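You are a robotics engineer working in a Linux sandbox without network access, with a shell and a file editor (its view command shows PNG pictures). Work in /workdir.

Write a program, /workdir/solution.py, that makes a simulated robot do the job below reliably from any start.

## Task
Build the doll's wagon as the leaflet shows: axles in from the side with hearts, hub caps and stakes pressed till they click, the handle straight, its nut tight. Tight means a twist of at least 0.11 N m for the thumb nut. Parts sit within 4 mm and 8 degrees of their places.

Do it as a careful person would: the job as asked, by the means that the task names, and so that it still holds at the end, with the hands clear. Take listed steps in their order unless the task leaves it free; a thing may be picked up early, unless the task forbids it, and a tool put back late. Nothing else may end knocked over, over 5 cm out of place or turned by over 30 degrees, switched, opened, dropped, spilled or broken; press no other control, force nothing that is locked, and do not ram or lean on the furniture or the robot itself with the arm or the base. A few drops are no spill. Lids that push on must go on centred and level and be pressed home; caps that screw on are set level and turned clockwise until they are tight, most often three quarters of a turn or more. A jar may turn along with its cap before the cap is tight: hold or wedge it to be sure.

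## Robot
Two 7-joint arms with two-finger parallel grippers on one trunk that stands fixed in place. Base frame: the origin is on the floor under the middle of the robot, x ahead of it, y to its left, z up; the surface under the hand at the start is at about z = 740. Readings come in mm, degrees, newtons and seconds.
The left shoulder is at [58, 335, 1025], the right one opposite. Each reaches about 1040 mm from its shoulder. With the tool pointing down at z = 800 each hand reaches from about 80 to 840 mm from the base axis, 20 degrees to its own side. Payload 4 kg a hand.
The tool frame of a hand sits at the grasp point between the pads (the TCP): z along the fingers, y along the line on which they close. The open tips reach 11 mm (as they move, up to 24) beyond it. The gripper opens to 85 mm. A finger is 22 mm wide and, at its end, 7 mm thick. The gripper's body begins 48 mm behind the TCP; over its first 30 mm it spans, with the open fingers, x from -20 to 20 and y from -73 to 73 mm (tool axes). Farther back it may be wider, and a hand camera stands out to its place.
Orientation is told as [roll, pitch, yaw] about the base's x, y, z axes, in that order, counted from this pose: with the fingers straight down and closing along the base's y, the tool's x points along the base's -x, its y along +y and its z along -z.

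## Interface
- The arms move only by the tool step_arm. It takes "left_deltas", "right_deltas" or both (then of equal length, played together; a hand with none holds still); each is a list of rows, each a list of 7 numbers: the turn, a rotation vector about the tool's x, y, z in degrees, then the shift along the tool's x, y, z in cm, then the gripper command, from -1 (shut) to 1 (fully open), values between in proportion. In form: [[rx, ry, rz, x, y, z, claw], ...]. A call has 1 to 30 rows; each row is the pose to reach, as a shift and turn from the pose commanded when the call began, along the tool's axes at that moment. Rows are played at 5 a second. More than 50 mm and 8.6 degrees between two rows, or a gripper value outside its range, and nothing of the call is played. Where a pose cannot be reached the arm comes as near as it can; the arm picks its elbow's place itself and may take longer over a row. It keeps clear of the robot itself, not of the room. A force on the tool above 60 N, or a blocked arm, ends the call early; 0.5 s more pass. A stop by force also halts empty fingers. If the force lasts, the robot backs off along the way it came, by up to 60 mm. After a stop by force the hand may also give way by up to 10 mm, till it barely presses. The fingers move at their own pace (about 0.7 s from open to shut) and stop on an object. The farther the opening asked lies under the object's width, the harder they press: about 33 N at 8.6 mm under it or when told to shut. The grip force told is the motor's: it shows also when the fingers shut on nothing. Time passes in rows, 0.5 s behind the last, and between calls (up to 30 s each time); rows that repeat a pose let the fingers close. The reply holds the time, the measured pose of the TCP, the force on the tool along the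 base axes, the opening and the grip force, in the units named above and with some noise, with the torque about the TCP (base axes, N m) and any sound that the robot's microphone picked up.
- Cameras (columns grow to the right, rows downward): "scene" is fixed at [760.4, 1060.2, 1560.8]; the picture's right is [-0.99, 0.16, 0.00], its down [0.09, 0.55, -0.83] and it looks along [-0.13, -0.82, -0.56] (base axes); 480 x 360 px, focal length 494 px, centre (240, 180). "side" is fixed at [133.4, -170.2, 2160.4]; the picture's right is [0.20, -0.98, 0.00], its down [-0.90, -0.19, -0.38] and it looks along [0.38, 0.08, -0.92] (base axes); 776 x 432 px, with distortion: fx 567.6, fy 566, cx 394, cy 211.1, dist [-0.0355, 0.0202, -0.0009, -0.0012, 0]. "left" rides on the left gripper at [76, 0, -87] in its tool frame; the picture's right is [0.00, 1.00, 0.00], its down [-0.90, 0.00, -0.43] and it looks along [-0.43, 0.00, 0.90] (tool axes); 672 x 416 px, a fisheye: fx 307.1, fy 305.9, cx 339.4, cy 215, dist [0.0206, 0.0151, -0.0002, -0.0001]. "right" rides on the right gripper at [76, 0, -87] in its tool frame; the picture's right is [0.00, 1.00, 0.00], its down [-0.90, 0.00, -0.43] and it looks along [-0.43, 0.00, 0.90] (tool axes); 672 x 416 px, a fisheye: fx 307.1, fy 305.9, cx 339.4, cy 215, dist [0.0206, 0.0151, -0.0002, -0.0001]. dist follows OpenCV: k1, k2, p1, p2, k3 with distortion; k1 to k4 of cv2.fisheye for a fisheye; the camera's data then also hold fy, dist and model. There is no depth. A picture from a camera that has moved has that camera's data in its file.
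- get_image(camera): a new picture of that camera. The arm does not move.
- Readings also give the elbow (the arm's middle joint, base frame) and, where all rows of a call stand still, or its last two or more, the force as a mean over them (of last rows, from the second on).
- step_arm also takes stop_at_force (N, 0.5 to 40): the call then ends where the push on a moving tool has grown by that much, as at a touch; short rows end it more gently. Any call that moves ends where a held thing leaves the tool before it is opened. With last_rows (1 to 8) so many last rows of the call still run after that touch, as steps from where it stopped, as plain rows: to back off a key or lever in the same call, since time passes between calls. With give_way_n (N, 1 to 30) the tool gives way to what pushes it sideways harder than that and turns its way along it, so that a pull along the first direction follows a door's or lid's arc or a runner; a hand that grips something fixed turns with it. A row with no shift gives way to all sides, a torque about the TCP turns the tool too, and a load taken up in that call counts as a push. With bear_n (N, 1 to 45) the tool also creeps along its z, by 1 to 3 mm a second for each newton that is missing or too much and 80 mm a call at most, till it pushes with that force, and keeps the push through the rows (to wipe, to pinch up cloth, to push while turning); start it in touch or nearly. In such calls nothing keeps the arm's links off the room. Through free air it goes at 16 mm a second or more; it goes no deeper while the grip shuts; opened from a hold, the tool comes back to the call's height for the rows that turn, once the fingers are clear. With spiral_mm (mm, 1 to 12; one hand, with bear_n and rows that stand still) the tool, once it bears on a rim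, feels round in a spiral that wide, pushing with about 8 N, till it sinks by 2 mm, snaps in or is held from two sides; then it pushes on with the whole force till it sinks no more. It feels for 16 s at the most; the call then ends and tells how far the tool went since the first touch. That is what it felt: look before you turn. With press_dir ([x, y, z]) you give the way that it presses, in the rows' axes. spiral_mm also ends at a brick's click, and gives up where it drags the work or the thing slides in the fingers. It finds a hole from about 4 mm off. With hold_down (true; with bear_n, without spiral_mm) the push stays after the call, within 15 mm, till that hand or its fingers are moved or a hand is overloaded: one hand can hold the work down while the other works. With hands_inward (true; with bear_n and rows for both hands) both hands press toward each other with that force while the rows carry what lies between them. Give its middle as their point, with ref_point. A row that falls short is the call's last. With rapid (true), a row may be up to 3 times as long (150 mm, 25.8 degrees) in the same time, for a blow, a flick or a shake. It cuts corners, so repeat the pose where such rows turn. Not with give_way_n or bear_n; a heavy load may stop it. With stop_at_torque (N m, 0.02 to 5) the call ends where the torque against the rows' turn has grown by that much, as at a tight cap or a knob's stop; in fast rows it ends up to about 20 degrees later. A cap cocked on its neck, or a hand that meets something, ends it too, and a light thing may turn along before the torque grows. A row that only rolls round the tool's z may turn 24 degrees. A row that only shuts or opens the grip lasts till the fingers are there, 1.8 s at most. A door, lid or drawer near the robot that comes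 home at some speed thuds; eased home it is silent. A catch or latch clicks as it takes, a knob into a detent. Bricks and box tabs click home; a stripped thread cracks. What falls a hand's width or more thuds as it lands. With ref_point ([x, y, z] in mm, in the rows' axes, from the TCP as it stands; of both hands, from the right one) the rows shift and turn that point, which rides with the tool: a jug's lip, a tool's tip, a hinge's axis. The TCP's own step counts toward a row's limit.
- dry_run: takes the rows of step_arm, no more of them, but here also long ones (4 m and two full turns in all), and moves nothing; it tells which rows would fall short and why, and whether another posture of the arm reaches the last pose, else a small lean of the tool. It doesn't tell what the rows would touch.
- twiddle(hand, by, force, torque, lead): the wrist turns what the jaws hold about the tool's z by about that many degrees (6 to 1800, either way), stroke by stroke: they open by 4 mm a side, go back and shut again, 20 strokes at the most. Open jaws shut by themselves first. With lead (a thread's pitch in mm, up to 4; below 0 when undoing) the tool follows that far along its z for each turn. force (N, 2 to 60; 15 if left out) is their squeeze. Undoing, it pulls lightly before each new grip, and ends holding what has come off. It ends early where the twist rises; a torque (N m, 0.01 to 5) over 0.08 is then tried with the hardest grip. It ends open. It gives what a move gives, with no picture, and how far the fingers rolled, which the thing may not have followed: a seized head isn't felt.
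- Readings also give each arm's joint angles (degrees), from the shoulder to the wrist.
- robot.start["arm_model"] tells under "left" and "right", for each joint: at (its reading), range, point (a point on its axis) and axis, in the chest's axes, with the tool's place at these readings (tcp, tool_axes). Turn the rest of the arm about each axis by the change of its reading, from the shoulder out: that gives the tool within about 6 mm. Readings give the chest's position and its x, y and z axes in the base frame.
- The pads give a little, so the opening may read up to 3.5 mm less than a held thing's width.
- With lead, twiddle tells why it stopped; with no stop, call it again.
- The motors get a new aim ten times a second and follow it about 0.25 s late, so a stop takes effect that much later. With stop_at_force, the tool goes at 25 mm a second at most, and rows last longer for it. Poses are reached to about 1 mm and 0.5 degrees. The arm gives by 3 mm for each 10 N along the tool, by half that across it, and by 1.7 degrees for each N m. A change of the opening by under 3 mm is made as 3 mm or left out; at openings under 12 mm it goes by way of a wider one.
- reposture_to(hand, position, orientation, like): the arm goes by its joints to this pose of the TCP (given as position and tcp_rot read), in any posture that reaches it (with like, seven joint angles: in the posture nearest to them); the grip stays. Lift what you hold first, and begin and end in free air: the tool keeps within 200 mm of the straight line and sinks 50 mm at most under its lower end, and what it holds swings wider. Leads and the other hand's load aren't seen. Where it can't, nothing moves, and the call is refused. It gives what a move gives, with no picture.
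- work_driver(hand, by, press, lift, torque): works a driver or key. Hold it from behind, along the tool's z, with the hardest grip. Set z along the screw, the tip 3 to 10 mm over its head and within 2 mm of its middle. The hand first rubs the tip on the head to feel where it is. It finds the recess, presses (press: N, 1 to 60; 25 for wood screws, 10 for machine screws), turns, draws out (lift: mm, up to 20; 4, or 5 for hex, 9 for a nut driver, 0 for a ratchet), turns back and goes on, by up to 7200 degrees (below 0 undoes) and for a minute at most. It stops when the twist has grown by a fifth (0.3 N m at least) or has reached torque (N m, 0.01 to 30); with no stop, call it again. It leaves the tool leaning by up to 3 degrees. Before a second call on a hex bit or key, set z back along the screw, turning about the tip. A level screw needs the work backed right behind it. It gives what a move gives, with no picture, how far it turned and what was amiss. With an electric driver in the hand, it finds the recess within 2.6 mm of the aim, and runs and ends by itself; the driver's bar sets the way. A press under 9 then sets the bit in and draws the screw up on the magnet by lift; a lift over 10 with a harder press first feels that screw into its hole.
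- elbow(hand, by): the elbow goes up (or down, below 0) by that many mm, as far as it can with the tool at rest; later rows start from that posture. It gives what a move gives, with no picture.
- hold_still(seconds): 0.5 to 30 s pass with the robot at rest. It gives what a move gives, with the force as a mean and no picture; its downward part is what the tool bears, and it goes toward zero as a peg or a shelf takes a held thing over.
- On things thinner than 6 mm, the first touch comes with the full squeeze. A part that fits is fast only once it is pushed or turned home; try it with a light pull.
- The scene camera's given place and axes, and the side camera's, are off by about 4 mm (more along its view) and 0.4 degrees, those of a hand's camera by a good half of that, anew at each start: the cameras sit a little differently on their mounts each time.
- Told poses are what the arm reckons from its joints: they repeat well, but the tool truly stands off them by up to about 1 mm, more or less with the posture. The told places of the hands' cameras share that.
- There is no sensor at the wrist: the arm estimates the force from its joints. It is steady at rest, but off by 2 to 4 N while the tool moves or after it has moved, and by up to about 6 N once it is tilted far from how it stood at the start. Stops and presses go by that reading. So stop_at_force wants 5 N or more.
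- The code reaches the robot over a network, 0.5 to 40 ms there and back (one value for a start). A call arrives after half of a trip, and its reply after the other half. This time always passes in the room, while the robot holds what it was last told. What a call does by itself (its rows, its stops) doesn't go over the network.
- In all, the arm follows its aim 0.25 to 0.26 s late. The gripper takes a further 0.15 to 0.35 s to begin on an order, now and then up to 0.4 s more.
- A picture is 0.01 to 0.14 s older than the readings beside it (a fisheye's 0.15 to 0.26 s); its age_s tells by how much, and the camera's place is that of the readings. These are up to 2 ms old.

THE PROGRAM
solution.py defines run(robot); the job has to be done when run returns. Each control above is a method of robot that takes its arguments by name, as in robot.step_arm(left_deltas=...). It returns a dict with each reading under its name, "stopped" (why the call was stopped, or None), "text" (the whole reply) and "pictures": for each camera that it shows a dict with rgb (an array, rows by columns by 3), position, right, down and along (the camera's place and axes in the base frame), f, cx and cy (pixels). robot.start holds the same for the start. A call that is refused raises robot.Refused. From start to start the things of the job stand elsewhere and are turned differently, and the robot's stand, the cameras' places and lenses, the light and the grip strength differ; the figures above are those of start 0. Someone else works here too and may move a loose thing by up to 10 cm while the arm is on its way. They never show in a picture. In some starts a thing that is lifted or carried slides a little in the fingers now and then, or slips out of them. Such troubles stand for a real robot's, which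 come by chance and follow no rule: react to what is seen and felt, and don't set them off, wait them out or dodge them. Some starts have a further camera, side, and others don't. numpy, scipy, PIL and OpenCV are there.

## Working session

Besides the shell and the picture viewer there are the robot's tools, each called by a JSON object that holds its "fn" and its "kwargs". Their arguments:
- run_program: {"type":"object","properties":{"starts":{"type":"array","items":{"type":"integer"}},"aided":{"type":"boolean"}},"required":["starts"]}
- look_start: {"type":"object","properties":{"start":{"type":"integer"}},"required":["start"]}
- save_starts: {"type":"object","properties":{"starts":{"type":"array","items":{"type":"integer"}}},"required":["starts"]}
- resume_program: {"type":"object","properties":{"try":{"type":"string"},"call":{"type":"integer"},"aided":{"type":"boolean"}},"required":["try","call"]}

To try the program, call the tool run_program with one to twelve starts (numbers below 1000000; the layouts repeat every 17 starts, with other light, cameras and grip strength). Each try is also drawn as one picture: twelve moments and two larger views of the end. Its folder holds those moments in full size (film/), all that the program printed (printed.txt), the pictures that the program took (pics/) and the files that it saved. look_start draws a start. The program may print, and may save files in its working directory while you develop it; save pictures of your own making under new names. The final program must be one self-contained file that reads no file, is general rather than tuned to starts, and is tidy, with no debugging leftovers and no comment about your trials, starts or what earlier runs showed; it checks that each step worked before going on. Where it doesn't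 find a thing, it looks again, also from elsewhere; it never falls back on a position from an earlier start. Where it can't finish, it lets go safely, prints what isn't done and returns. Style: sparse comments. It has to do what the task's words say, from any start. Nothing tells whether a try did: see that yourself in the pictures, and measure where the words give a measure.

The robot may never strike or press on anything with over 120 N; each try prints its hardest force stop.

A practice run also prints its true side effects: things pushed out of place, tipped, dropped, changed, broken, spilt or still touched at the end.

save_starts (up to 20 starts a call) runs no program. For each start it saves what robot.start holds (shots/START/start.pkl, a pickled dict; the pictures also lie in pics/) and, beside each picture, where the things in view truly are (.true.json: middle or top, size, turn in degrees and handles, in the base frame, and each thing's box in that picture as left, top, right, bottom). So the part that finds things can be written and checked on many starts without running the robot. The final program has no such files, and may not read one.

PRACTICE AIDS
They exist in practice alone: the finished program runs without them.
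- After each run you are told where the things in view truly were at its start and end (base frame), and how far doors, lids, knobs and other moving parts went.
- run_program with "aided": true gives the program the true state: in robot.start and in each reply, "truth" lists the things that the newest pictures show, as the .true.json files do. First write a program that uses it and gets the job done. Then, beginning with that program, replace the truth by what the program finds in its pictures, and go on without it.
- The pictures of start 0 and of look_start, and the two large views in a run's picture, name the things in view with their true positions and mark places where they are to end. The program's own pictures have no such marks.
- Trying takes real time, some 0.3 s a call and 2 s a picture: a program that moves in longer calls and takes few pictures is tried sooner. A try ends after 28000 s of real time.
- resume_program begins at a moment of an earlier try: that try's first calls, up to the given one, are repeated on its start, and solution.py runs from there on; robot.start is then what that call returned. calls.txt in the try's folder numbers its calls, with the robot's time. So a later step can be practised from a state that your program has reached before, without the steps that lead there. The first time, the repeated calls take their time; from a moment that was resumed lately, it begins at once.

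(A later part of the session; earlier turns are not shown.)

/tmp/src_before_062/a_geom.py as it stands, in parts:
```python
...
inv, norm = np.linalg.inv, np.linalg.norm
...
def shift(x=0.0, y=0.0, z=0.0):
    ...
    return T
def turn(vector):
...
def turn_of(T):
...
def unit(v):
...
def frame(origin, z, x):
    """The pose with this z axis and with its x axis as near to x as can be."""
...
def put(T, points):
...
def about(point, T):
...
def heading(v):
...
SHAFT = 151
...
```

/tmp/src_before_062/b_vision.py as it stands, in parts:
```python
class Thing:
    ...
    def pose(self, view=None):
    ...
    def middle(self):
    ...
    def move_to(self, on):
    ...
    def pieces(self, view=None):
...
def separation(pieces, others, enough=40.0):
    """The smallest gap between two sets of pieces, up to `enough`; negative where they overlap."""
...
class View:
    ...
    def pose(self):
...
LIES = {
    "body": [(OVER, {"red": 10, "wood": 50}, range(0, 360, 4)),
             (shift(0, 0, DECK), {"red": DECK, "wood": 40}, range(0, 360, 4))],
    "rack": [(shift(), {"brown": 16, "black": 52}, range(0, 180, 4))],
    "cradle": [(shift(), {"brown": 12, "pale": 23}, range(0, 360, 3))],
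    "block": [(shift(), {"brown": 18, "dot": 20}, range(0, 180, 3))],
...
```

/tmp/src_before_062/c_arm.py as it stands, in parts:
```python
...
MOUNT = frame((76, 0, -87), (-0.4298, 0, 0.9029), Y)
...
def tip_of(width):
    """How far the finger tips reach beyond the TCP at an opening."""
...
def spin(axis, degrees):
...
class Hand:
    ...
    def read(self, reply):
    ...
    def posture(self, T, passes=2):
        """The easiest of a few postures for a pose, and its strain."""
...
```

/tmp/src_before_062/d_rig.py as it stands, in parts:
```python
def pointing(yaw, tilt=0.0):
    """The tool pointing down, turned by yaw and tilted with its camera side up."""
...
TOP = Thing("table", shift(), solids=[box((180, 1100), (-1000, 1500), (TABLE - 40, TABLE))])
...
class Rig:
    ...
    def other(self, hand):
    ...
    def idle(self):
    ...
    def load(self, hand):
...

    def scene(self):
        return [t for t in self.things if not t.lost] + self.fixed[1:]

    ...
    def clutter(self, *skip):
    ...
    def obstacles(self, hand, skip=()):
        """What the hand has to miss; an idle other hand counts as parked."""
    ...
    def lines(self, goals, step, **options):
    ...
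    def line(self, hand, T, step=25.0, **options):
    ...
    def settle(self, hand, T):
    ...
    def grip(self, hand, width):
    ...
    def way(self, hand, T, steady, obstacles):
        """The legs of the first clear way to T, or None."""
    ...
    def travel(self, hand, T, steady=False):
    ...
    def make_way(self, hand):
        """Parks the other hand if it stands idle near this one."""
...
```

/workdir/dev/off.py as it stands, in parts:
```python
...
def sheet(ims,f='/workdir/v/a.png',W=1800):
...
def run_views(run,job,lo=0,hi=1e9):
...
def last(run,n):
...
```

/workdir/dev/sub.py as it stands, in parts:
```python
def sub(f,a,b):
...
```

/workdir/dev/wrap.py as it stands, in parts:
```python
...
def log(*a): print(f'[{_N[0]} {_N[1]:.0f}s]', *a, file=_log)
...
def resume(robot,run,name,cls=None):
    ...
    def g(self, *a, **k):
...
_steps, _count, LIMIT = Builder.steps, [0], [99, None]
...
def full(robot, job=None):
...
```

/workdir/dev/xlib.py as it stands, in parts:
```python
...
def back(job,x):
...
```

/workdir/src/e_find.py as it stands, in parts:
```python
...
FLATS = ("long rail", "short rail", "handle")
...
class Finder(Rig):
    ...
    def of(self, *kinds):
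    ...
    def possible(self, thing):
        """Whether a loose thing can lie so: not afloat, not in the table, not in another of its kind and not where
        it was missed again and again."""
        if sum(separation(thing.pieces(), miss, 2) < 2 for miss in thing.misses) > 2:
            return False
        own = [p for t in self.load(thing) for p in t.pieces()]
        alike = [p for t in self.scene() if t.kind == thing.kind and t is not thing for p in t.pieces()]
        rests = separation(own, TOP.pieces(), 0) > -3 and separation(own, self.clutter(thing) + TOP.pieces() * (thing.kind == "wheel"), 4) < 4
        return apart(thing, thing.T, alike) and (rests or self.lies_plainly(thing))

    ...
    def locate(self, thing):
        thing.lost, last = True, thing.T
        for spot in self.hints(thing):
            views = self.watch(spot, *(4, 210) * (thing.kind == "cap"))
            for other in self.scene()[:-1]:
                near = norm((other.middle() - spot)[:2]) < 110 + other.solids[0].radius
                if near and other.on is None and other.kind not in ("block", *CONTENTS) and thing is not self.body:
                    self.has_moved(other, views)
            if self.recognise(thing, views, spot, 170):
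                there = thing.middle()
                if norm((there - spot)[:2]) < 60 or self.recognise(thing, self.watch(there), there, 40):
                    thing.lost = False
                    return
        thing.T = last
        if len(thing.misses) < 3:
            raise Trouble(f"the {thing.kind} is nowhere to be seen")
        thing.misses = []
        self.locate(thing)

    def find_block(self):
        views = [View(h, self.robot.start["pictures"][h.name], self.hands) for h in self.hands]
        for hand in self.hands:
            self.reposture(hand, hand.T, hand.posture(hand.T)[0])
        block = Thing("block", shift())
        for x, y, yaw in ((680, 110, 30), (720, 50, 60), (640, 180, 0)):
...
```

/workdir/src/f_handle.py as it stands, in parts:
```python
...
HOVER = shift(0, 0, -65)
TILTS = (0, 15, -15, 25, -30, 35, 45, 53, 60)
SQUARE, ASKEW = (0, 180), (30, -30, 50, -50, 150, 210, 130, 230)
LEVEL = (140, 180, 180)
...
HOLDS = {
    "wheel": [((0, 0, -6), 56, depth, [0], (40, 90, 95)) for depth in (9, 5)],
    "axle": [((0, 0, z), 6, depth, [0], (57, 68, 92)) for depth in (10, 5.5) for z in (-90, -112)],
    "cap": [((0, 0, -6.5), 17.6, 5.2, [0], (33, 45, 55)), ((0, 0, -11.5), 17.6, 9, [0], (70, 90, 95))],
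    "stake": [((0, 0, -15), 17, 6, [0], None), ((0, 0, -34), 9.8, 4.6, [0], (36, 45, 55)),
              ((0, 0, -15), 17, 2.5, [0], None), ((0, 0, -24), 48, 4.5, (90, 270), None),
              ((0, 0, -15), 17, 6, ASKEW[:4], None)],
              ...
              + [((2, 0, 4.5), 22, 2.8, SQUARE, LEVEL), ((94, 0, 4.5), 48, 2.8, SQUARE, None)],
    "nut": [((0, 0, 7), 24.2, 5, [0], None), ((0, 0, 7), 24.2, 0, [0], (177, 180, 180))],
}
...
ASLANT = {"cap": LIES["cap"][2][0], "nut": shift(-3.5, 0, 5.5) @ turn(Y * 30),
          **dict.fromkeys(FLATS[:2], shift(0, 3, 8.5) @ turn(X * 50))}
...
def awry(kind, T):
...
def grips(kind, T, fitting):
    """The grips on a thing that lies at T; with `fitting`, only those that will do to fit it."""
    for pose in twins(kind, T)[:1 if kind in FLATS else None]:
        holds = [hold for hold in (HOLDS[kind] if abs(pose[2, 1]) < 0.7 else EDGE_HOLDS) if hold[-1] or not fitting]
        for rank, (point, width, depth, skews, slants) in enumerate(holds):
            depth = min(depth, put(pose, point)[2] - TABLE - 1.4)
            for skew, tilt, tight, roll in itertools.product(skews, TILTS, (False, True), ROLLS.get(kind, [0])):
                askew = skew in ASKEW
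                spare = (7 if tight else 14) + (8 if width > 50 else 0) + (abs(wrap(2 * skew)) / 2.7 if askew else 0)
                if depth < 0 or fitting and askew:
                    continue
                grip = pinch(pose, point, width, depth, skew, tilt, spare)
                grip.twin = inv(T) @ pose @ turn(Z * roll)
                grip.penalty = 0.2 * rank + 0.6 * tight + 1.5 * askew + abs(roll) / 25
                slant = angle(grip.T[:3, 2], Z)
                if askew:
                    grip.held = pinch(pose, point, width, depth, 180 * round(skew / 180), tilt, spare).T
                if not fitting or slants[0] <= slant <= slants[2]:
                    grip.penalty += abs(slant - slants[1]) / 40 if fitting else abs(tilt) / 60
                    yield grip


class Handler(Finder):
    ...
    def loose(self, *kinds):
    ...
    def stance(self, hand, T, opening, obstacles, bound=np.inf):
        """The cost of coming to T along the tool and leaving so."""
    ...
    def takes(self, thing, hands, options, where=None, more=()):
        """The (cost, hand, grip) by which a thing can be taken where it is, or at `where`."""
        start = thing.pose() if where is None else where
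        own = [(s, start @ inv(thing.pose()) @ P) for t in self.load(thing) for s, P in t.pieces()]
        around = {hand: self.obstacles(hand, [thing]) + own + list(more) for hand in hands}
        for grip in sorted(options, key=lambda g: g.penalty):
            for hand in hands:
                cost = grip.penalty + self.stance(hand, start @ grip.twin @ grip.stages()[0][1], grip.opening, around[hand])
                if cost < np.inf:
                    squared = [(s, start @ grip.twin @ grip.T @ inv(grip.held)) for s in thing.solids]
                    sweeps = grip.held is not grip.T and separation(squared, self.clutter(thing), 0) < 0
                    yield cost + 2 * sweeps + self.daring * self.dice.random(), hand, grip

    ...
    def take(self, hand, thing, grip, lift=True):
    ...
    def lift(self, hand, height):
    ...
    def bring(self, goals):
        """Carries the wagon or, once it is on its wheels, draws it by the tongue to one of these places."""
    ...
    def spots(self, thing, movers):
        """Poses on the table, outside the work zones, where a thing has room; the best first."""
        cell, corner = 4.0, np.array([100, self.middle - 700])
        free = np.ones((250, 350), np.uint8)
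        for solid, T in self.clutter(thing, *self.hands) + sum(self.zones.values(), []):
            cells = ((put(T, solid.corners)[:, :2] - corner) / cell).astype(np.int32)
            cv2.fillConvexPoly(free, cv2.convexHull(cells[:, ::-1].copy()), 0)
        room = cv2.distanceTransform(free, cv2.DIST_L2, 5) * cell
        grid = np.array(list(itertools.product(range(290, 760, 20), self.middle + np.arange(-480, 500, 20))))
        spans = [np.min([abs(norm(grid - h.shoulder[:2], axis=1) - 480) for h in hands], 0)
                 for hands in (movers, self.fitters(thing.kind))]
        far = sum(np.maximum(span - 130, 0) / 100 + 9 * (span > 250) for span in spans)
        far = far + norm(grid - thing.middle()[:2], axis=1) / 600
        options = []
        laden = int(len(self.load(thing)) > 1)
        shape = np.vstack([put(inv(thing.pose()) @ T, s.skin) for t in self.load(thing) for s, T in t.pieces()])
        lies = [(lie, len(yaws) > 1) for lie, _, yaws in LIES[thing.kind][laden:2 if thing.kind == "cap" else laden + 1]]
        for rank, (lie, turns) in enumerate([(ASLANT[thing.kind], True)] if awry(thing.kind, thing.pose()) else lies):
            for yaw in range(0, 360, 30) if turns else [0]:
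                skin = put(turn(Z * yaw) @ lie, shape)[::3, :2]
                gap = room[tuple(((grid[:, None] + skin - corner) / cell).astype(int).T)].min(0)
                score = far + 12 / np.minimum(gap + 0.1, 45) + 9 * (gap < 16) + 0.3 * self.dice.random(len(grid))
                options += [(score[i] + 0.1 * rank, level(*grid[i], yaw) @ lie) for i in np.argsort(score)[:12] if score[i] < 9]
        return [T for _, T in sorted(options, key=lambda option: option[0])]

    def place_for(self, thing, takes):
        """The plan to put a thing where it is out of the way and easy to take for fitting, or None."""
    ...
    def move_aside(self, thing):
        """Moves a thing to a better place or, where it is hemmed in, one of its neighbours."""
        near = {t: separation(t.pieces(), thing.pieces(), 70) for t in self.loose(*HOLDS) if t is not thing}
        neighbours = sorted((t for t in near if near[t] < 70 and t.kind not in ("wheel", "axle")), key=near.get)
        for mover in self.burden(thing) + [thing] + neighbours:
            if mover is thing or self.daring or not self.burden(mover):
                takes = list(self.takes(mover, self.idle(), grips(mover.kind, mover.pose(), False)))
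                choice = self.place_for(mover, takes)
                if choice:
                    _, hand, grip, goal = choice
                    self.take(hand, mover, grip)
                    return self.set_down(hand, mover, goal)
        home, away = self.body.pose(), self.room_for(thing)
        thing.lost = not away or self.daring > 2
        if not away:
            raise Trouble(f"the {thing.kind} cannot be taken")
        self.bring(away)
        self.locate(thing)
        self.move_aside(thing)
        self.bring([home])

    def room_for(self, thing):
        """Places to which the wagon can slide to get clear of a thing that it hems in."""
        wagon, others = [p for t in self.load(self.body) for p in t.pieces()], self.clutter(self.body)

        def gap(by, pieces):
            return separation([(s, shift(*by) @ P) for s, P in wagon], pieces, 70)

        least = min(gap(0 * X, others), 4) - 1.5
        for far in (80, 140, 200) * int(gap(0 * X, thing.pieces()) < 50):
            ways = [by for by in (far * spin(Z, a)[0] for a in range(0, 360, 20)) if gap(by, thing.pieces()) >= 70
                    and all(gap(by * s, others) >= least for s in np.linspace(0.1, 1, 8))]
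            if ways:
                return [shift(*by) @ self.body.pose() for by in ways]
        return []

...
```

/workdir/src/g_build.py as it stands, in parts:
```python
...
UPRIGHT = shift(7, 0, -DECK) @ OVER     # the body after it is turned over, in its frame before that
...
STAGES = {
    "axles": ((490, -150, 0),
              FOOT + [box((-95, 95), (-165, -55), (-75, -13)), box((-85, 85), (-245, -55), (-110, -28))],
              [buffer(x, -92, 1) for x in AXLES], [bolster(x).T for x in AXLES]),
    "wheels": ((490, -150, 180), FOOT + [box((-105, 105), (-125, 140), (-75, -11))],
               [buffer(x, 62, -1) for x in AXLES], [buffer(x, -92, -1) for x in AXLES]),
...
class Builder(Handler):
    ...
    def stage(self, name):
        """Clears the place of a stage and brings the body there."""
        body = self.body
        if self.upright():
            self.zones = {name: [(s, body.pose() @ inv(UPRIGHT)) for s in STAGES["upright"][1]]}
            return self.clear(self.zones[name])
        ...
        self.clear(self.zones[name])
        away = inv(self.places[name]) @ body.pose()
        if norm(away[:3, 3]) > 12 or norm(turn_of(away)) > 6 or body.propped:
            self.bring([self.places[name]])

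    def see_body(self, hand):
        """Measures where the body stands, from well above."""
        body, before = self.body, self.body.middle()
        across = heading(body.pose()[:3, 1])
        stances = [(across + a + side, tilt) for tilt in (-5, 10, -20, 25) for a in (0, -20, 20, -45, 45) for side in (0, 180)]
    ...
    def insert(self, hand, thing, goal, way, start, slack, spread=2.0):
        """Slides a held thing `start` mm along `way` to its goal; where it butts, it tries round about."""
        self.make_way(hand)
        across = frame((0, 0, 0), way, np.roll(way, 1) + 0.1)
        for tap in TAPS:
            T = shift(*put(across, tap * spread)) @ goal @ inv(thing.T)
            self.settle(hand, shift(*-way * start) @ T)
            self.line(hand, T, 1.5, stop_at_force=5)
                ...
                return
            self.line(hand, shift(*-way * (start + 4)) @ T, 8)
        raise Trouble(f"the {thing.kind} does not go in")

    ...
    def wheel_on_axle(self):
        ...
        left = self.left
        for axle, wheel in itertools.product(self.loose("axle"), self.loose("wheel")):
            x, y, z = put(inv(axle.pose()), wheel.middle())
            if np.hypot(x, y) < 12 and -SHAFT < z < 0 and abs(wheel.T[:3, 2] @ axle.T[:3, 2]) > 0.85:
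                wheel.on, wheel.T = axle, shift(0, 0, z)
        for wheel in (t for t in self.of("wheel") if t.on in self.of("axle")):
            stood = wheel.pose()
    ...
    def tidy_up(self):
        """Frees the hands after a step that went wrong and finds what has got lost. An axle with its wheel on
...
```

```bash
cd /workdir; python3 - <<'E'
exec(open('dev/sub.py').read())
G='src/g_build.py';F='src/f_handle.py';E='src/e_find.py'
sub(G,'''where it butts, it tries round about."""
        self.make_way(hand)
        across = frame((0, 0, 0), way, np.roll(way, 1) + 0.1)
''','''where it butts, it tries round about.
        A helping hand gives way at each butt, so it is brought back."""
        self.make_way(hand)
        helper, across = self.other(hand), frame((0, 0, 0), way, np.roll(way, 1) + 0.1)
        stood, aim = helper.T, helper.aim
''')
sub(G,'''            self.line(hand, shift(*-way * (start + 4)) @ T, 8)
''','''            helper.aim = shift(*(helper.T - stood)[:3, 3]) @ aim
            self.lines({hand: shift(*-way * (start + 4)) @ T, helper: aim}, 8)
''')
sub(G,'''        away = inv(self.places[name]) @ body.pose()
        if norm(away[:3, 3]) > 12 or norm(turn_of(away)) > 6 or body.propped:
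            self.bring([self.places[name]])
''','''        away = inv(self.places[name]) @ body.pose()
        there = self.bulk(body, self.places[name])
        under = [t for t in self.loose("wheel", "axle") if separation(self.bulk(t), there, 5) < 5]
        if max(norm(away[:3, 3]) / 12, norm(turn_of(away)) / 6) > (3 if under else 1) or body.propped:
            for thing in under:
                self.move_aside(thing)
            self.bring([self.places[name]])
''')
sub(G,'''        for axle, wheel in itertools.product(self.loose("axle"), self.loose("wheel")):
            x, y, z = put(inv(axle.pose()), wheel.middle())
            if np.hypot(x, y) < 12 and -SHAFT < z < 0 and abs(wheel.T[:3, 2] @ axle.T[:3, 2]) > 0.85:
                wheel.on, wheel.T = axle, shift(0, 0, z)
''','')
sub(G,'''            self.locate(thing)

    def build(self):''','''            self.locate(thing)
        for axle, wheel in itertools.product(self.loose("axle"), self.loose("wheel")):
            x, y, z = put(inv(axle.pose()), wheel.middle())
            if np.hypot(x, y) < 12 and -SHAFT < z < 0 and abs(wheel.T[:3, 2] @ axle.T[:3, 2]) > 0.85:
                wheel.on, wheel.T = axle, shift(0, 0, z)

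    def build(self):''')
sub('src/d_rig.py','''    def scene(self):''','''    def bulk(self, thing, where=None):
        """The pieces of a thing and of all that rides on it, where it is or at another pose."""
        move = shift() if where is None else where @ inv(thing.pose())
        return [(s, move @ P) for t in self.load(thing) for s, P in t.pieces()]

    def scene(self):''')
sub(F,'''        own = [(s, start @ inv(thing.pose()) @ P) for t in self.load(thing) for s, P in t.pieces()]
        around = {hand: self.obstacles(hand, [thing]) + own + list(more) for hand in hands}''',
'''        around = {hand: self.obstacles(hand, [thing]) + self.bulk(thing, start) + list(more) for hand in hands}''')
sub(F,'''        shape = np.vstack([put(inv(thing.pose()) @ T, s.skin) for t in self.load(thing) for s, T in t.pieces()])
''','''        shape = np.vstack([put(T, s.skin) for s, T in self.bulk(thing, shift())])
''')
sub(F,'''[laden:2 if thing.kind == "cap" else laden + 1]]
        for rank, (lie, turns) in enumerate([(ASLANT[thing.kind], True)] if awry(thing.kind, thing.pose()) else lies):''',
'''[laden:2 if thing.kind == "cap" else laden + 1]]
        if awry(thing.kind, thing.pose()):
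            lies = [(ASLANT[thing.kind], True)] + [(LIES["nut"][1][0], True)] * (thing.kind == "nut")
        for rank, (lie, turns) in enumerate(lies):''')
sub(F,'''    "nut": [((0, 0, 7), 24.2, 5, [0], None), ((0, 0, 7), 24.2, 0, [0], (177, 180, 180))],''',
'''    "nut": [((0, 0, 7), 24.2, 5, [0], None), ((0, 0, 7), 24.2, 0, [0], (177, 180, 180)), ((0, 0, 7), 14, 4, ENDS, None)],''')
sub(F,'''48, 4.5, (90, 270), None),''','''48, 4.5, ENDS, None),''')
sub(F,'''SQUARE, ASKEW = (0, 180), (30''','''SQUARE, ENDS, ASKEW = (0, 180), (90, 270), (30''')
sub(F,'''                if depth < 0 or fitting and askew:''','''                if depth < 0 or fitting and askew or skew in ENDS and abs(pose[2, 2]) > 0.7:''')
sub(F,'''        wagon, others = [p for t in self.load(self.body) for p in t.pieces()], self.clutter(self.body)
''','''        wagon, others = self.bulk(self.body), self.clutter(self.body)
''')
sub(F,'''        home, away = self.body.pose(), self.room_for(thing)
''','''        if self.drag(thing):
            return
        home, away = self.body.pose(), self.room_for(thing)
''')
sub(F,'''    def room_for(self, thing):''','''    def drag(self, thing):
        """Draws a thing to where the fingers have room for it, with their shut tips on top of it; True if it moved."""
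        start, others, options = thing.pose(), self.clutter(thing), []
        least = separation(self.bulk(thing), others, 0) - 1.5
        skin = np.vstack([put(T, s.skin) for s, T in thing.pieces()])
        tops = [(*p[:2], skin[norm((skin - p)[:, :2], axis=1) < 16, 2].max(initial=p[2]) + tip_of(0))
                for p in put(start, sorted({hold[0] for hold in HOLDS[thing.kind]}))]
        tools = [(self.stance(hand, T, 0, self.obstacles(hand, [thing])) + norm(T[:3, 3] - thing.middle()) / 20, hand, T)
                 for hand in self.idle() for T in (frame(top, -Z, spin(Z, a)[0]) for top in tops for a in range(0, 360, 45))]
        tools = sorted((tool for tool in tools if tool[0] < np.inf), key=lambda tool: tool[0])
        for by in (far * spin(Z, a)[0] for far in (12, 24, 40) for a in range(0, 360, 30) if tools):
            if all(separation(self.bulk(thing, shift(*by * s) @ start), others, 0) >= least for s in (0.3, 0.6, 1)):
                where = shift(*by) @ start
                takes = itertools.islice(self.takes(thing, self.idle(), grips(thing.kind, where, False), where), 4)
                ease = min((take[0] for take in takes), default=np.inf)
                options += [(ease + cost + self.cost(hand, shift(*by) @ T, 0, self.obstacles(hand, [thing])), hand, T, by)
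                            for cost, hand, T in tools[:12] if ease < np.inf]
        cost, *how = min(options, key=lambda option: option[0], default=[np.inf])
        if cost == np.inf:
            return False
        (hand, T, by), before = how, thing.middle()
        self.grip(hand, 0)
        self.travel(hand, T @ HOVER)
        self.settle(hand, shift(0, 0, 6) @ T)
        self.line(hand, shift(0, 0, -5) @ T, 1.5, stop_at_force=5)
        self.line(hand, shift(*by - Z) @ hand.aim, 3, stop_at_force=15)
        self.lift(hand, 60)
        self.locate(thing)
        return norm(thing.middle() - before) > 4

    def room_for(self, thing):''')
sub(E,'''        own = [p for t in self.load(thing) for p in t.pieces()]
''','''        own = self.bulk(thing)
''')
E
grep -n "def rides" -A8 src/b_vision.py src/a_geom.py | head -30; grep -n "def separation" -A22 src/*.py | cut -d- -f3- ; grep -n '^LIES' -A24 src/b_vision.py
```

```text
src/b_vision.py:28:    def rides(self, other):
src/b_vision.py-29-        return self is other or self.on is other or isinstance(self.on, Thing) and self.on.rides(other)
src/b_vision.py-30-
src/b_vision.py-31-    def pieces(self, view=None):
src/b_vision.py-32-        T = self.pose(view)
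src/b_vision.py-33-        return [(s, T) for s in self.solids]
src/b_vision.py-34-
src/b_vision.py-35-
src/b_vision.py-36-def first_hit(origin, rays, pieces):
src/b_vision.py:53:def separation(pieces, others, enough=40.0):
    """The smallest gap between two sets of pieces, up to `enough`; negative where they overlap."""
    pieces, others = ([p for p in group if not p[0].paint] for group in (pieces, others))
    if not pieces or not others:
        return enough
    centres = np.array([put(T, s.centre) for s, T in pieces])
    radii = np.array([s.radius for s, _ in pieces])
    for b, B in others:
        back = inv(B)
        bound = b.distance(put(back, centres)) - radii
        for i in np.argsort(bound):
            if bound[i] >= enough:
                break
            a, A = pieces[i]
            enough = min(enough, b.distance(put(back @ A, a.skin)).min())
            if b.radius < 200:
                enough = min(enough, a.distance(put(inv(A) @ B, b.skin)).min())
    return enough


# ---------------------------------------------------------------- seeing

def ramp(x, low, high):
285:LIES = {
286-    "body": [(OVER, {"red": 10, "wood": 50}, range(0, 360, 4)),
287-             (shift(0, 0, DECK), {"red": DECK, "wood": 40}, range(0, 360, 4))],
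288-    "rack": [(shift(), {"brown": 16, "black": 52}, range(0, 180, 4))],
289-    "cradle": [(shift(), {"brown": 12, "pale": 23}, range(0, 360, 3))],
290-    "block": [(shift(), {"brown": 18, "dot": 20}, range(0, 180, 3))],
291-    "long rail": [(shift(), {"white": 10, "dot": 10}, np.arange(0, 180, 1.5)),
292-                  (ON_EDGE, {"white": 17}, np.arange(0, 180, 1.5))],
293-    "short rail": [(shift(), {"blue": 7}, range(0, 180, 4)), (ON_EDGE, {"blue": 15}, range(0, 180, 4))],
294-    "handle": [(shift(-45), {"red": 6}, range(0, 360, 5))],
295-    "nut": [(shift(), {"brass": 9}, [0]), (shift(-7, 0, 12) @ STANDING, {"brass": 16}, range(0, 180, 20))],
296-    "cap": [(OVER, {"blue": 8}, [0]), (shift(6.5, 0, 8.8) @ STANDING, {"blue": 11}, range(0, 360, 30)),
297-            (shift(5.1, 0, 12.8) @ turn(Y * 52), {"blue": 11}, (0, 180)), (shift(0, 0, 13), {"blue": 8}, [0])],
298-    "stake": [(shift(23.8, 0, 10.8) @ turn(Y * 82), {"wood": 9}, range(0, 360, 12))],
299-    "wheel": [(shift(0, 0, 7), {"yellow": 14, "black": 12}, [0])]
300-             + [(shift(0, 0, z) @ STANDING, {"black": z + 18}, range(0, 180, 10)) for z in (28, 34)],
301-    "axle": [(shift(81.5, 0, z) @ turn(Y * slope), {"pale": height}, range(0, 360, 2))
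302-             for z, slope, height in ((2.9, 92.3, 8), (44, 77, 28), (21, 90, 23))],
303-}
304-CONTENTS = {"rack": [("wheel", T) for T in WHEEL_SLOTS], "cradle": [("axle", T) for T in AXLE_SLOTS]}
305-CELL = 2.0
306-
307-
308-def from_above(views, colour, height, corner, shape, blockers):
309-    """A map of the colour's likeness at that height over the table, merged from the views."""
```

```bash
cd /workdir; cat > /tmp/a.py <<'E'
exec(open('/workdir/dev/off.py').read())
job=load('/workdir/runs/062_start2074/mark_1317.pkl',Builder);job.failures={}
job.zones={'u':[(s, job.body.pose() @ inv(UPRIGHT)) for s in STAGES["upright"][1]]}
t=job.of('nut')[0];B=job.body.pose()
tk=list(job.takes(t,job.idle(),grips('nut',t.pose(),False)));print(len(tk),[(round(c,1),h.name,g.width) for c,h,g in tk[:5]])
c=job.place_for(t,tk);print(c and (c[0],c[1].name,c[3]))
class Stop(Exception):pass
def line(h,T,*a,**k):
    print('   line',h.name,(inv(B)@T)[:3,3],k);h.aim=T
    if k.get('stop_at_force')==15: raise Stop
job.line=line;job.grip=lambda *a:None;job.travel=lambda h,T:print('   way',bool(job.way(h,T,False,job.clutter(h))),heading((inv(B)@T)[:3,0]))
def test(t):
    t0=time.time();n=len(list(job.takes(t,job.idle(),grips(t.kind,t.pose(),False))))
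    print(t.kind,(inv(B)@t.pose())[:3,3],'takes',n)
    try: print(job.drag(t))
    except Stop: pass
    print('   t',round(time.time()-t0,1))
test(t);t.T=shift(450,-400,740)
r=job.of('short rail')[0];r.move_to(None)
for P in (shift(0,19,0),shift(10,-28,0),shift(0,10,0)@turn(Z*20),shift(0,10,11)@turn(Z*70)@turn(Y*-14)):
    r.T=B@P;test(r)
E
python3 /tmp/a.py | cut -c1-200
```

```text
0 []
None
nut [ -9.95 -13.19  13.19] takes 0
   way True 9.925878029642318
   line left [ -3.78 -16.65  55.4 ] {}
   line left [ -3.78 -16.61  44.4 ] {'stop_at_force': 5}
   line left [-19.18   1.8   43.46] {'stop_at_force': 15}
   t 5.7
short rail [ 0. 19.  0.] takes 0
   way True -170.0741219703577
   line left [-0.   18.88 40.24] {}
   line left [-0.   18.92 29.24] {'stop_at_force': 5}
   line left [15.4   0.51 28.18] {'stop_at_force': 15}
   t 46.3
short rail [ 10. -28.   0.] takes 0
False
   t 2.0
short rail [ 0. 10.  0.] takes 37
   way True -170.0741219703577
   line left [-0.    9.88 40.24] {}
   line left [-0.    9.92 29.24] {'stop_at_force': 5}
   line left [ 7.7   0.72 28.21] {'stop_at_force': 15}
   t 22.0
short rail [ 0. 10. 11.] takes 207
   way True -80.07400316715294
   line left [-0.41  8.73 53.82] {}
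   line left [-0.41  8.77 42.82] {'stop_at_force': 5}
   line left [37.16 -4.96 41.77] {'stop_at_force': 15}
   t 10.6
```

```bash
cd /workdir; python3 - <<'E'
exec(open('dev/sub.py').read())
G='src/g_build.py';F='src/f_handle.py';E='src/e_find.py'
sub(F,'''[laden:2 if thing.kind == "cap" else laden + 1]]
        if awry(thing.kind, thing.pose()):
            lies = [(ASLANT[thing.kind], True)] + [(LIES["nut"][1][0], True)] * (thing.kind == "nut")
        for rank, (lie, turns) in enumerate(lies):''','''[laden:2 if thing.kind == "cap" else laden + 1]]
        for rank, (lie, turns) in enumerate([(ASLANT[thing.kind], True)] if awry(thing.kind, thing.pose()) else lies):''')
sub(F,''', ((0, 0, 7), 14, 4, ENDS, None)],''','],')
s=open(F).read();a=s.index('    def drag(self');b=s.index('    def room_for')
s=s[:a]+'''    def drags(self, thing):
        """The (cost, hand, pose, way) to draw a thing, with the shut tips on top of it, to where it can be gripped."""
        start, others = thing.pose(), self.clutter(thing)
        around = {hand: self.obstacles(hand, [thing]) for hand in self.idle()}
        skin = np.vstack([put(T, s.skin) for s, T in thing.pieces()])
        points = {(x, y, z) for (x, _, z), *_ in HOLDS[thing.kind] for y in (0, 8, -8)[:3 if thing.kind in FLATS else 1]}
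        tops = [(*p[:2], skin[norm((skin - p)[:, :2], axis=1) < 16, 2].max(initial=p[2]) + tip_of(0))
                for p in put(start, sorted(points))]
        tools = [(self.stance(hand, T, 0, around[hand]) + norm((T[:3, 3] - thing.middle())[:2]) / 30, hand, T)
                 for hand in around for T in (frame(top, -Z, spin(Z, a)[0]) for top in tops for a in range(0, 360, 45))]
        tools = sorted((tool for tool in tools if tool[0] < np.inf), key=lambda tool: tool[0])[:12]
        least = separation(self.bulk(thing), others, 0) - 1.5
        for by in (far * spin(Z, a)[0] for far in (15, 30) for a in range(0, 360, 30) if tools):
            if all(separation(self.bulk(thing, shift(*by * s) @ start), others, 0) >= least for s in (0.3, 0.6, 1)):
                where = shift(*by) @ start
                takes = itertools.islice(self.takes(thing, self.idle(), grips(thing.kind, where, False), where), 4)
                ease = min((take[0] for take in takes), default=np.inf)
                for cost, hand, T in tools if ease < np.inf else ():
                    yield ease + cost + self.cost(hand, shift(*by) @ T, 0, around[hand]), hand, T, by

    def drag(self, thing):
        """Draws a hemmed-in thing free; True if it moved."""
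        cost, hand, T, by = min(self.drags(thing), key=lambda drag: drag[0], default=[np.inf] * 4)
        if cost == np.inf:
            return False
        before = thing.middle()
        self.grip(hand, 0)
        self.travel(hand, T @ HOVER)
        self.settle(hand, shift(0, 0, 6) @ T)
        self.line(hand, shift(0, 0, -5) @ T, 1.5, stop_at_force=5)
        self.line(hand, shift(*by - Z) @ hand.aim, 3, stop_at_force=15)
        self.lift(hand, 60)
        self.locate(thing)
        return norm(thing.middle() - before) > 4

'''+s[b:]
open(F,'w').write(s)
E
python3 /tmp/a.py | cut -c1-200
cat > dev/y3.py <<'E'
LIMIT[:] = 8, 'rear axle'
@guarded
def run(robot):
    job = resume(robot, '062_start2075', '285')
    job.daring=.6; job.failures={'front axle':1}
    for t in job.of('axle','wheel'):
        if t.middle()[1]<100: t.lost=True
    job.tidy_up()
    full(robot, job)
E
./build.sh dev/y3.py
```

```text
0 []
None
nut [ -9.95 -13.19  13.19] takes 0
   way True -170.0741219703577
   line left [ -3.78 -16.65  55.4 ] {}
   line left [ -3.78 -16.61  44.4 ] {'stop_at_force': 5}
   line left [19.23  2.65 43.47] {'stop_at_force': 15}
   t 4.9
short rail [ 0. 19.  0.] takes 0
   way True -170.0741219703577
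   line left [-0.   10.88 40.22] {}
   line left [-0.   10.92 29.22] {'stop_at_force': 5}
   line left [ 19.25 -12.09  28.14] {'stop_at_force': 15}
   t 33.9
short rail [ 10. -28.   0.] takes 0
   way True -170.0741219703577
   line left [ 10.   -20.12  40.27] {}
   line left [ 10.   -20.08  29.27] {'stop_at_force': 5}
   line left [ 4.83  9.47 28.38] {'stop_at_force': 15}
   t 31.2
short rail [ 0. 10.  0.] takes 37
   way True -170.0741219703577
   line left [-0.    9.88 40.24] {}
   line left [-0.    9.92 29.24] {'stop_at_force': 5}
   line left [28.18 -0.38 28.21] {'stop_at_force': 15}
   t 14.7
short rail [ 0. 10. 11.] takes 207
   way True -80.07400316715294
   line left [-0.41  8.73 53.82] {}
   line left [-0.41  8.77 42.82] {'stop_at_force': 5}
   line left [13.67  3.62 41.8 ] {'stop_at_force': 15}
   t 8.6
2363 solution.py
```

{"fn": "resume_program", "kwargs": {"try": "062_start2075", "call": 285}}

```text
start 2075: the program ran to its end; ended at 834 s after 209 calls; force stops 0; side effects: none; picture: runs/063_start2075/film.png
truly, at the start (base frame, mm): doll wagon body middle [597.0, 20.0, 768.0], turned 89.0 degrees; wagon axle middle [670.0, 280.0, 761.0], turned 145.0 degrees; wagon wheel middle [490.0, 409.0, 774.0], turned -79.0 degrees; wagon wheel middle [506.0, 331.0, 774.0], turned -79.0 degrees; wagon axle middle [706.0, 255.0, 761.0], turned 145.0 degrees; wagon wheel middle [545.0, 420.0, 774.0], turned -79.0 degrees; wagon wheel middle [560.0, 342.0, 774.0], turned -79.0 degrees; long side rail middle [583.0, -206.0, 745.0], turned -164.0 degrees; short end rail middle [755.0, -287.0, 745.0], turned -91.0 degrees; long side rail middle [637.0, -397.0, 745.0], turned 87.0 degrees; short end rail middle [476.0, -309.0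, 745.0], turned -179.0 degrees; wagon handle middle [870.0, -280.0, 744.0], turned 64.0 degrees; hub cap middle [805.0, 355.0, 746.0], turned -117.0 degrees; hub cap middle [691.0, -6.0, 746.0], turned -49.0 degrees; corner stake middle [674.0, -160.0, 748.0], turned -121.0 degrees; corner stake middle [698.0, -251.0, 748.0], turned 141.0 degrees
truly, at the end (base frame, mm): doll wagon body middle [531.0, -150.0, 768.0], turned 17.0 degrees; wagon axle middle [555.0, -143.0, 783.0], turned -162.0 degrees; wagon wheel middle [492.0, 408.0, 774.0], turned -77.0 degrees; wagon wheel middle [537.0, -84.0, 782.0], turned 16.0 degrees; wagon axle middle [589.0, -37.0, 780.0], turned -41.0 degrees; wagon wheel middle [597.0, -27.0, 761.0], turned 179.0 degrees; wagon wheel middle [565.0, 344.0, 774.0], turned -77.0 degrees; long side rail middle [584.0, -208.0, 745.0], turned -163.0 degrees; short end rail middle [755.0, -287.0, 745.0], turned -91.0 degrees; long side rail middle [637.0, -397.0, 745.0], turned 87.0 degrees; short end rail middle [476.0, -309.0, 745.0], turned -179.0 degrees; wagon handle middle [870.0, -280.0, 744.0], turned 64.0 degrees; hub cap middle [805.0, 355.0, 746.0], turned -117.0 degrees; hub cap middle [691.0, -6.0, 746.0], turned -49.0 degrees; corner stake middle [674.0, -160.0, 748.0], turned -121.0 degrees; corner stake middle [698.0, -251.0, 748.0], turned 141.0 degrees
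front axle: the axle does not go in
halt rear axle 834
```

```bash
cd /workdir; H=70 W=150 ./tr 063 285 600 | grep -v "^[0-9]* step_ . 28"; ./lg 063 "step_ l 28" 120 | sed 's/.*row/row/;s/ (.*//' | tr '\n' ' '
```

```text
285 > tidy_up
292 fit#30 see_body body on - q=0.90 ok moved [ 0.4 -0.2 0. ] [-0. 0. 0.] 
292 > locate wheel [533.2 -33. 763.5]
304 fit#33 recognise wheel ok propped moved [-0.2 0.2 -0.4] at [533. -32.7 763.1] 
304 > locate axle [526.6 -19.3 781.3]
318 fit#37 recognise axle ok propped moved [-0.3 -0.5 1.5] at [526.3 -19.8 782.8] 
318 STEP front axle
323 fit#38 see_body body on - q=0.91 ok moved [-0.5 0. 0. ] [-0. 0. 0.] 
323 > take left axle [669.4 280.7 761. ] slant 90 at [ 14.4 0. -90. ] open 20 pen 0.6
328 fit#40 reach axle on - q=0.96 ok moved [-0.1 -0.5 -0. ] [-0. 0. 0.1] 
351 fit#41 <genexpr> wheel on - q=1.00 ok moved [ 0.1 -0.5 -0. ] [-0. 0.1 -0.5] 
351 fit#42 in_hand axle 2 snug final [-0.3 0.3 0.3] q=0.86/0.86 gain -1 snug [-0.3 0.3 0.4] slid [-0.4 0.4 0.9] 0.0 was now 
370 fit#44 in_hand axle 2 SLID final [-0.7 0.1 7.5] q=0.81/0.87 gain 18 snug [-0.8 -0.2 1.3] slid [-0.7 0.1 7.3] -1.4 was now 
375 fit#45 reach body on - q=0.75 ok moved [ 0.3 -0.1 0. ] [-0. 0. 0.1] 
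379 > insert left axle [491.7 35. 808.5]
418 TROUBLE the axle does not go in g:2313 insert:1731
418 > tidy_up
424 TROUBLE a move was refused: row 1 steps farther than a row can; nothing moved _logged:2198 call:684
424 STEP front axle
433 fit#46 see_body body on - q=0.93 ok moved [ 1.3 -0.4 0. ] [-0. 0. -2.] 
450 fit#48 in_hand axle 2 SLID final [ 0. -0.1 -8.5] q=0.79/0.87 gain 14 snug [ 0.5 0.4 -1.4] slid [-0. -0.1 -8.7] 2.7 was now 
456 fit#49 reach body on - q=0.73 ok moved [ 0.3 -0. 0. ] [-0. 0. 0.1] 
460 > insert left axle [500.4 35. 818.6]
473 > push_home left 
494 fit#50 see_body body on - q=0.86 ok moved [-0.1 -0.6 0. ] [-0. 0. 0.4] 
494 fit#51 sits axle on body q=0.89 ok moved [-0.7 -0.3 0.3] [ 0.5 -0. 0.1] 
494 fit#52 sits wheel on body q=0.67 ok moved [-0.1 0.5 0.8] [-1.9 -0. 0.5] 
494 STEP rear axle
row 11 row 8 row 10 row 12 row 8 row 8 row 9 row 10 row 8 row 9 row 9 row 10 row 10 [462 775s] step_ l 28 [523.3 -38.7 799.3] w 5.6 F [ 1.5 -0.2 -0.5] {'stop_at_force': 5}  
```

```bash
cd /workdir; ./lg 063 . 260 | awk '{n=substr($1,2)+0} n>=417 && n<=426' | cut -c1-200; grep -n "TROUBLE a move" runs/063*/log.txt | cut -c1-250; cat > /tmp/a.py <<'E'
import cv2,glob
exec(open('/workdir/dev/off.py').read())
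ims=[cv2.resize(cv2.imread(f'/workdir/runs/063_start2075/fits/{n}.jpg'),None,fx=.65,fy=.65) for n in ('044_0','044_1','048_1','037_0')]
sheet(ims)
E
python3 /tmp/a.py
```

```text
[417 704s] step_ l 28 [511.4 -7.5 801.1] w 5.6 F [1.3 0.9 0.8] {'stop_at_force': 5}  stopped in row 10 (left hand): FORCE
[418 705s] step_ l 5 [507.9 3.6 801.5] w 5.6 F [ 1.5 -1.9 -1.9] 
[418 705s] TROUBLE the axle does not go in ['_att:2333', 'attempt:2182', 'fit_axle:1846', 'g:2313', 'insert:1731']
[418 705s] > tidy_up
[419 707s] step_ l 8 [490.3 41.6 829.6] w 5.6 F [ 0.2 0.1 -0.8] 
[420 709s] step_ r 3 [ 564.6 -171.1 800.6] w 36.5 F [0.9 1.9 0.1] 
[421 711s] step_ r 9 [ 573.2 -200. 858. ] w 36.5 F [0.8 1.9 0.6] 
[422 714s] step_ l 10 [412. 183. 950.6] w 5.6 F [ 0.7 -0.8 0. ] 
[423 716s] step_ r 6 [ 556.3 -186.1 869. ] w 36.5 F [ 1. 2.9 -0.5] 
[424 716s] TROUBLE a move was refused: row 1 steps farther than a row can; nothing moved ['look_at:898', 'travel:848', 'play:737', '_logged:2198', 'call:684']
[424 716s] REFUSED step_arm a move was refused: row 1 steps farther than a row can; nothing moved
[424 716s] MARK 424 real 306 cpu 16
[424 716s] STEP front axle
[425 718s] step_ r 6 [ 546.3 -177.7 880.2] w 36.5 F [-0.4 2.2 -0.1] 
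[426 719s] step_ r 5 [ 538.8 -172. 893.8] w 36.5 F [-0.7 1.4 0.3] 
140:[424 716s] TROUBLE a move was refused: row 1 steps farther than a row can; nothing moved ['look_at:898', 'travel:848', 'play:737', '_logged:2198', 'call:684']
```

View /workdir/v/a.png

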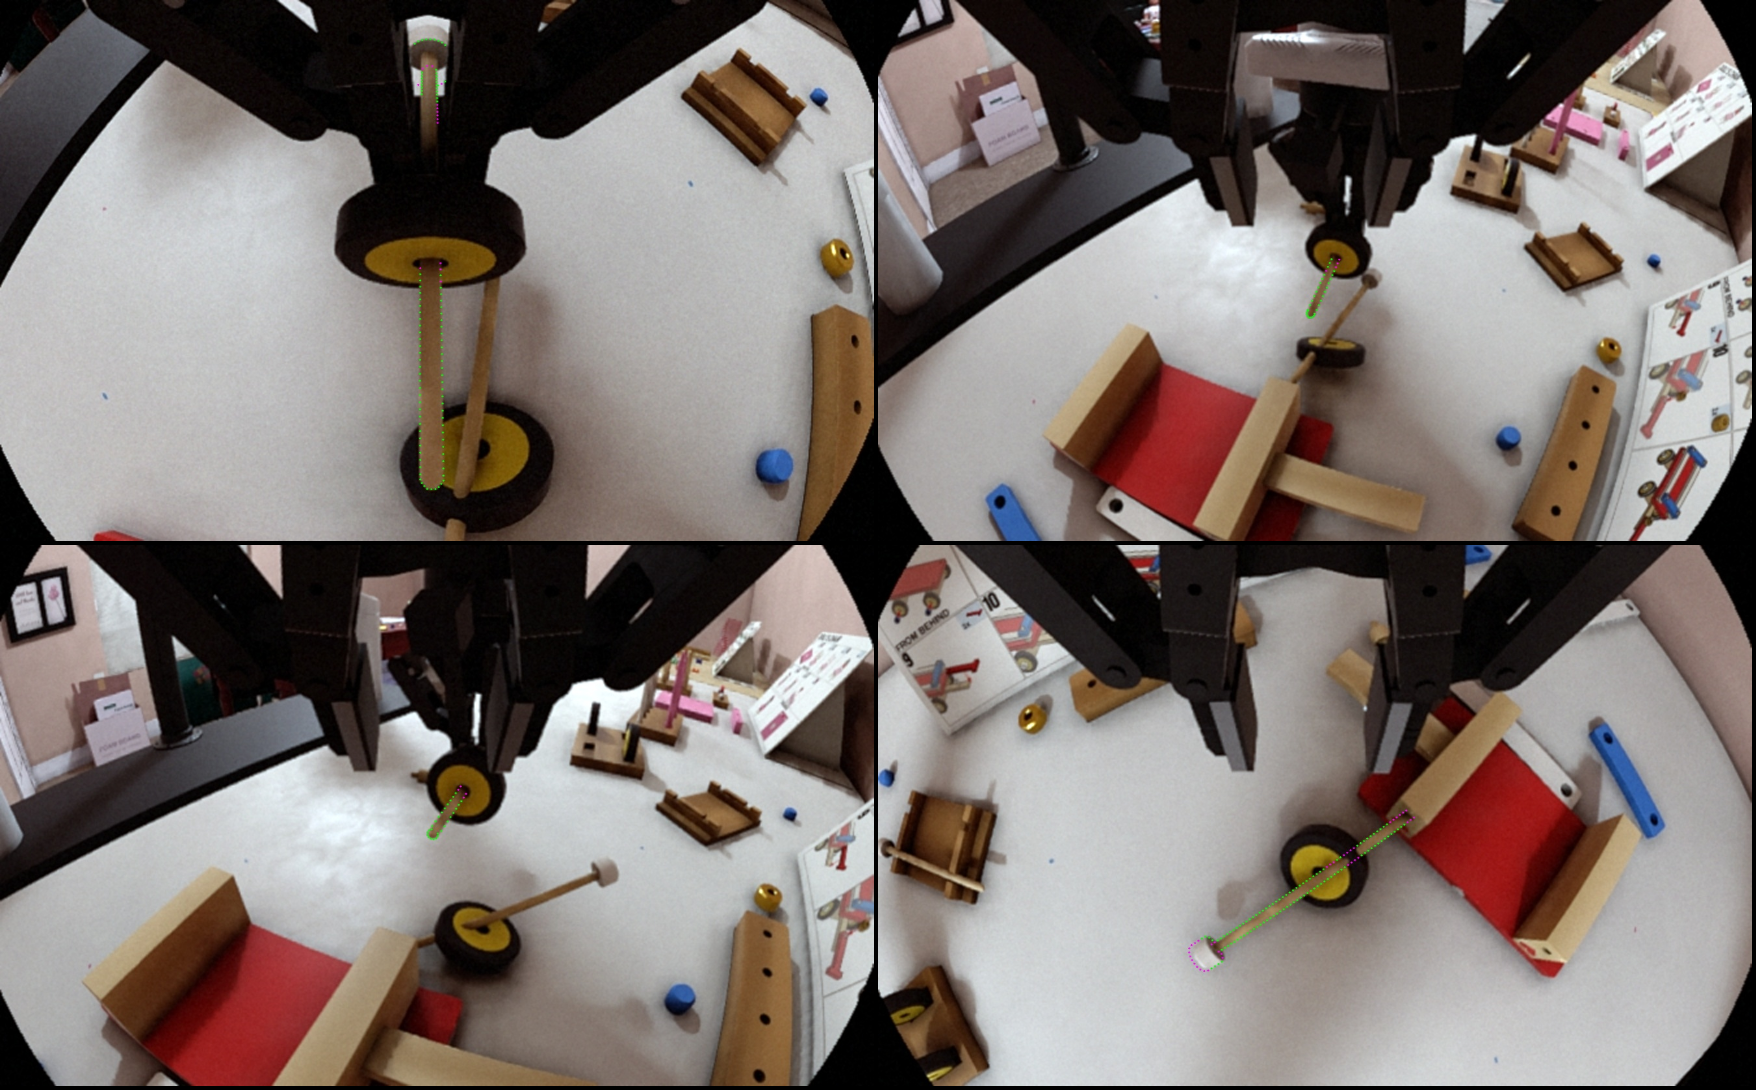

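```bash
cd /workdir; cat > /tmp/a.py <<'E'
exec(open('/workdir/dev/off.py').read())
import re,collections
rows=[]
for d in sorted(glob.glob('/workdir/runs/05[14579]*')+glob.glob('/workdir/runs/06[12]*')):
    L=open(d+'/log.txt').read().split('\n');R=[];f=open(d+'/views.pkl','rb')
    while True:
        try: r=pickle.load(f)
        except EOFError: break
        R.append((r['n'],r['hand'],np.array(r['pic']['position']),r['hands']['left'][0]))
        if r['n']>900:break
    for i,l in enumerate(L):
        if '> insert left axle' in l:
            k=next(k for k in L[i::-1] if 'in_hand axle' in k);n=int(k[1:].split()[0])
            if n>890: continue
            j=next(j for j in range(i,len(L)) if 'push_home' in L[j] or 'TROUBLE' in L[j])
            taps=sum('changed by' in k and "force': 5" in k for k in L[i:j])
            _,_,p,T=[r for r in R if r[0]<=n and r[1]=='right'][-1]
            v=p-T[:3,3];side=abs(v@T[:3,1])/norm(v)
            rows.append((round(np.degrees(np.arcsin(side))),round(norm(v)),taps,'SLID' in k))
rows=np.array(rows)
for lo,hi in ((0,15),(15,22),(22,30),(30,40),(40,90)):
    s=rows[(rows[:,0]>=lo)&(rows[:,0]<hi)]
    if len(s): print(lo,hi,len(s),'dist',s[:,1].mean().round(),'tapped',(s[:,2]>1).sum(),'slid',s[:,3].sum(),'tapped&slid',((s[:,2]>1)&(s[:,3]>0)).sum())
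E
python3 /tmp/a.py
```

```text
0 15 72 dist 285.0 tapped 5 slid 11 tapped&slid 2
15 22 12 dist 272.0 tapped 1 slid 3 tapped&slid 0
22 30 7 dist 278.0 tapped 0 slid 1 tapped&slid 0
40 90 17 dist 286.0 tapped 0 slid 1 tapped&slid 0
```

```bash
cd /workdir; cat > /tmp/a.py <<'E'
exec(open('/workdir/dev/off.py').read())
import re,collections
for d in sorted(glob.glob('/workdir/runs/062*'))[:6]:
    L=open(d+'/log.txt').read().split('\n');run=os.path.basename(d)
    for i,l in enumerate(L):
        if '> insert left axle' in l:
            k=next(k for k in L[i::-1] if 'in_hand axle' in k);n=int(k[1:].split()[0])
            job=last(run,n);V=run_views(run,job,n-3,n)
            left,right=job.hands;left.busy=True
            P=(left.T@shift(0,0,14))[:3,3];way=left.T[:3,0]*[1,1,0];P=P+90*unit(way);P[2]=814-15
            # body is at the stage
            job.body.T=job.places['axles']
            ahead=heading(np.cross(left.T[:3,1],Z));ob=job.obstacles(right)+TOP.pieces();out=[]
            for a in (90,-90,120,-120,135,-135,60,-60):
                best=None
                for far in (235,295,365):
                    for tilt in (-22,-8,-34):
                        T=pointing(ahead+a,tilt);T=shift(*P-put(T@MOUNT,far*unit(Z-.15*Y)))@T
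                        q,s=right.posture(T)
                        if s<1:
                            g=separation(right.pieces(T,55,q),ob,25)
                            if g>=25 and not best: best=(a,far,tilt,round(float(s),1))
                if best: out.append(best)
            print(run[-4:],P.round(),out)
E
python3 /tmp/a.py | cut -c1-230
```

```text
2069 [534. -40. 799.] [(-90, 295, -22, 0.2), (-120, 365, -22, 0.0), (60, 365, -8, 0.7), (-60, 295, -22, 0.4)]
2069 [412. -62. 799.] [(90, 295, -22, 0.5), (-90, 295, -22, 0.1), (60, 235, -34, 0.1), (-60, 295, -22, 0.5)]
2070 [553. -50. 799.] [(-90, 295, -22, 0.0), (-120, 365, -22, 0.0), (60, 365, -8, 0.7), (-60, 295, -22, 0.5)]
2070 [429. -60. 799.] [(90, 295, -22, 0.5), (-90, 295, -22, 0.0), (60, 235, -34, 0.0), (-60, 295, -22, 0.5)]
2071 [552. -49. 799.] [(-90, 295, -22, 0.0), (-120, 365, -22, 0.0), (60, 365, -8, 0.7), (-60, 295, -22, 0.5)]
2071 [427. -50. 799.] [(90, 295, -22, 0.5), (-90, 295, -22, 0.0), (60, 235, -34, 0.0), (-60, 295, -22, 0.5)]
2072 [552.  -6. 799.] [(-90, 295, -22, 0.0), (-60, 295, -22, 0.4)]
2072 [430.  -5. 799.] [(90, 295, -22, 0.7), (-90, 295, -22, 0.0), (60, 295, -22, 0.0), (-60, 295, -22, 0.4)]
2073 [552. -49. 799.] [(-90, 295, -22, 0.0), (-120, 365, -22, 0.0), (60, 365, -8, 0.7), (-60, 295, -22, 0.5)]
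2073 [428. -46. 799.] [(90, 295, -22, 0.5), (-90, 295, -22, 0.0), (60, 295, -22, 0.0), (-60, 295, -22, 0.5)]
2074 [552.  -6. 799.] [(-90, 295, -22, 0.0), (-60, 295, -22, 0.4)]
2074 [427.  -9. 799.] [(90, 295, -22, 0.7), (-90, 295, -22, 0.0), (60, 235, -34, 0.0), (-60, 295, -22, 0.4)]
```

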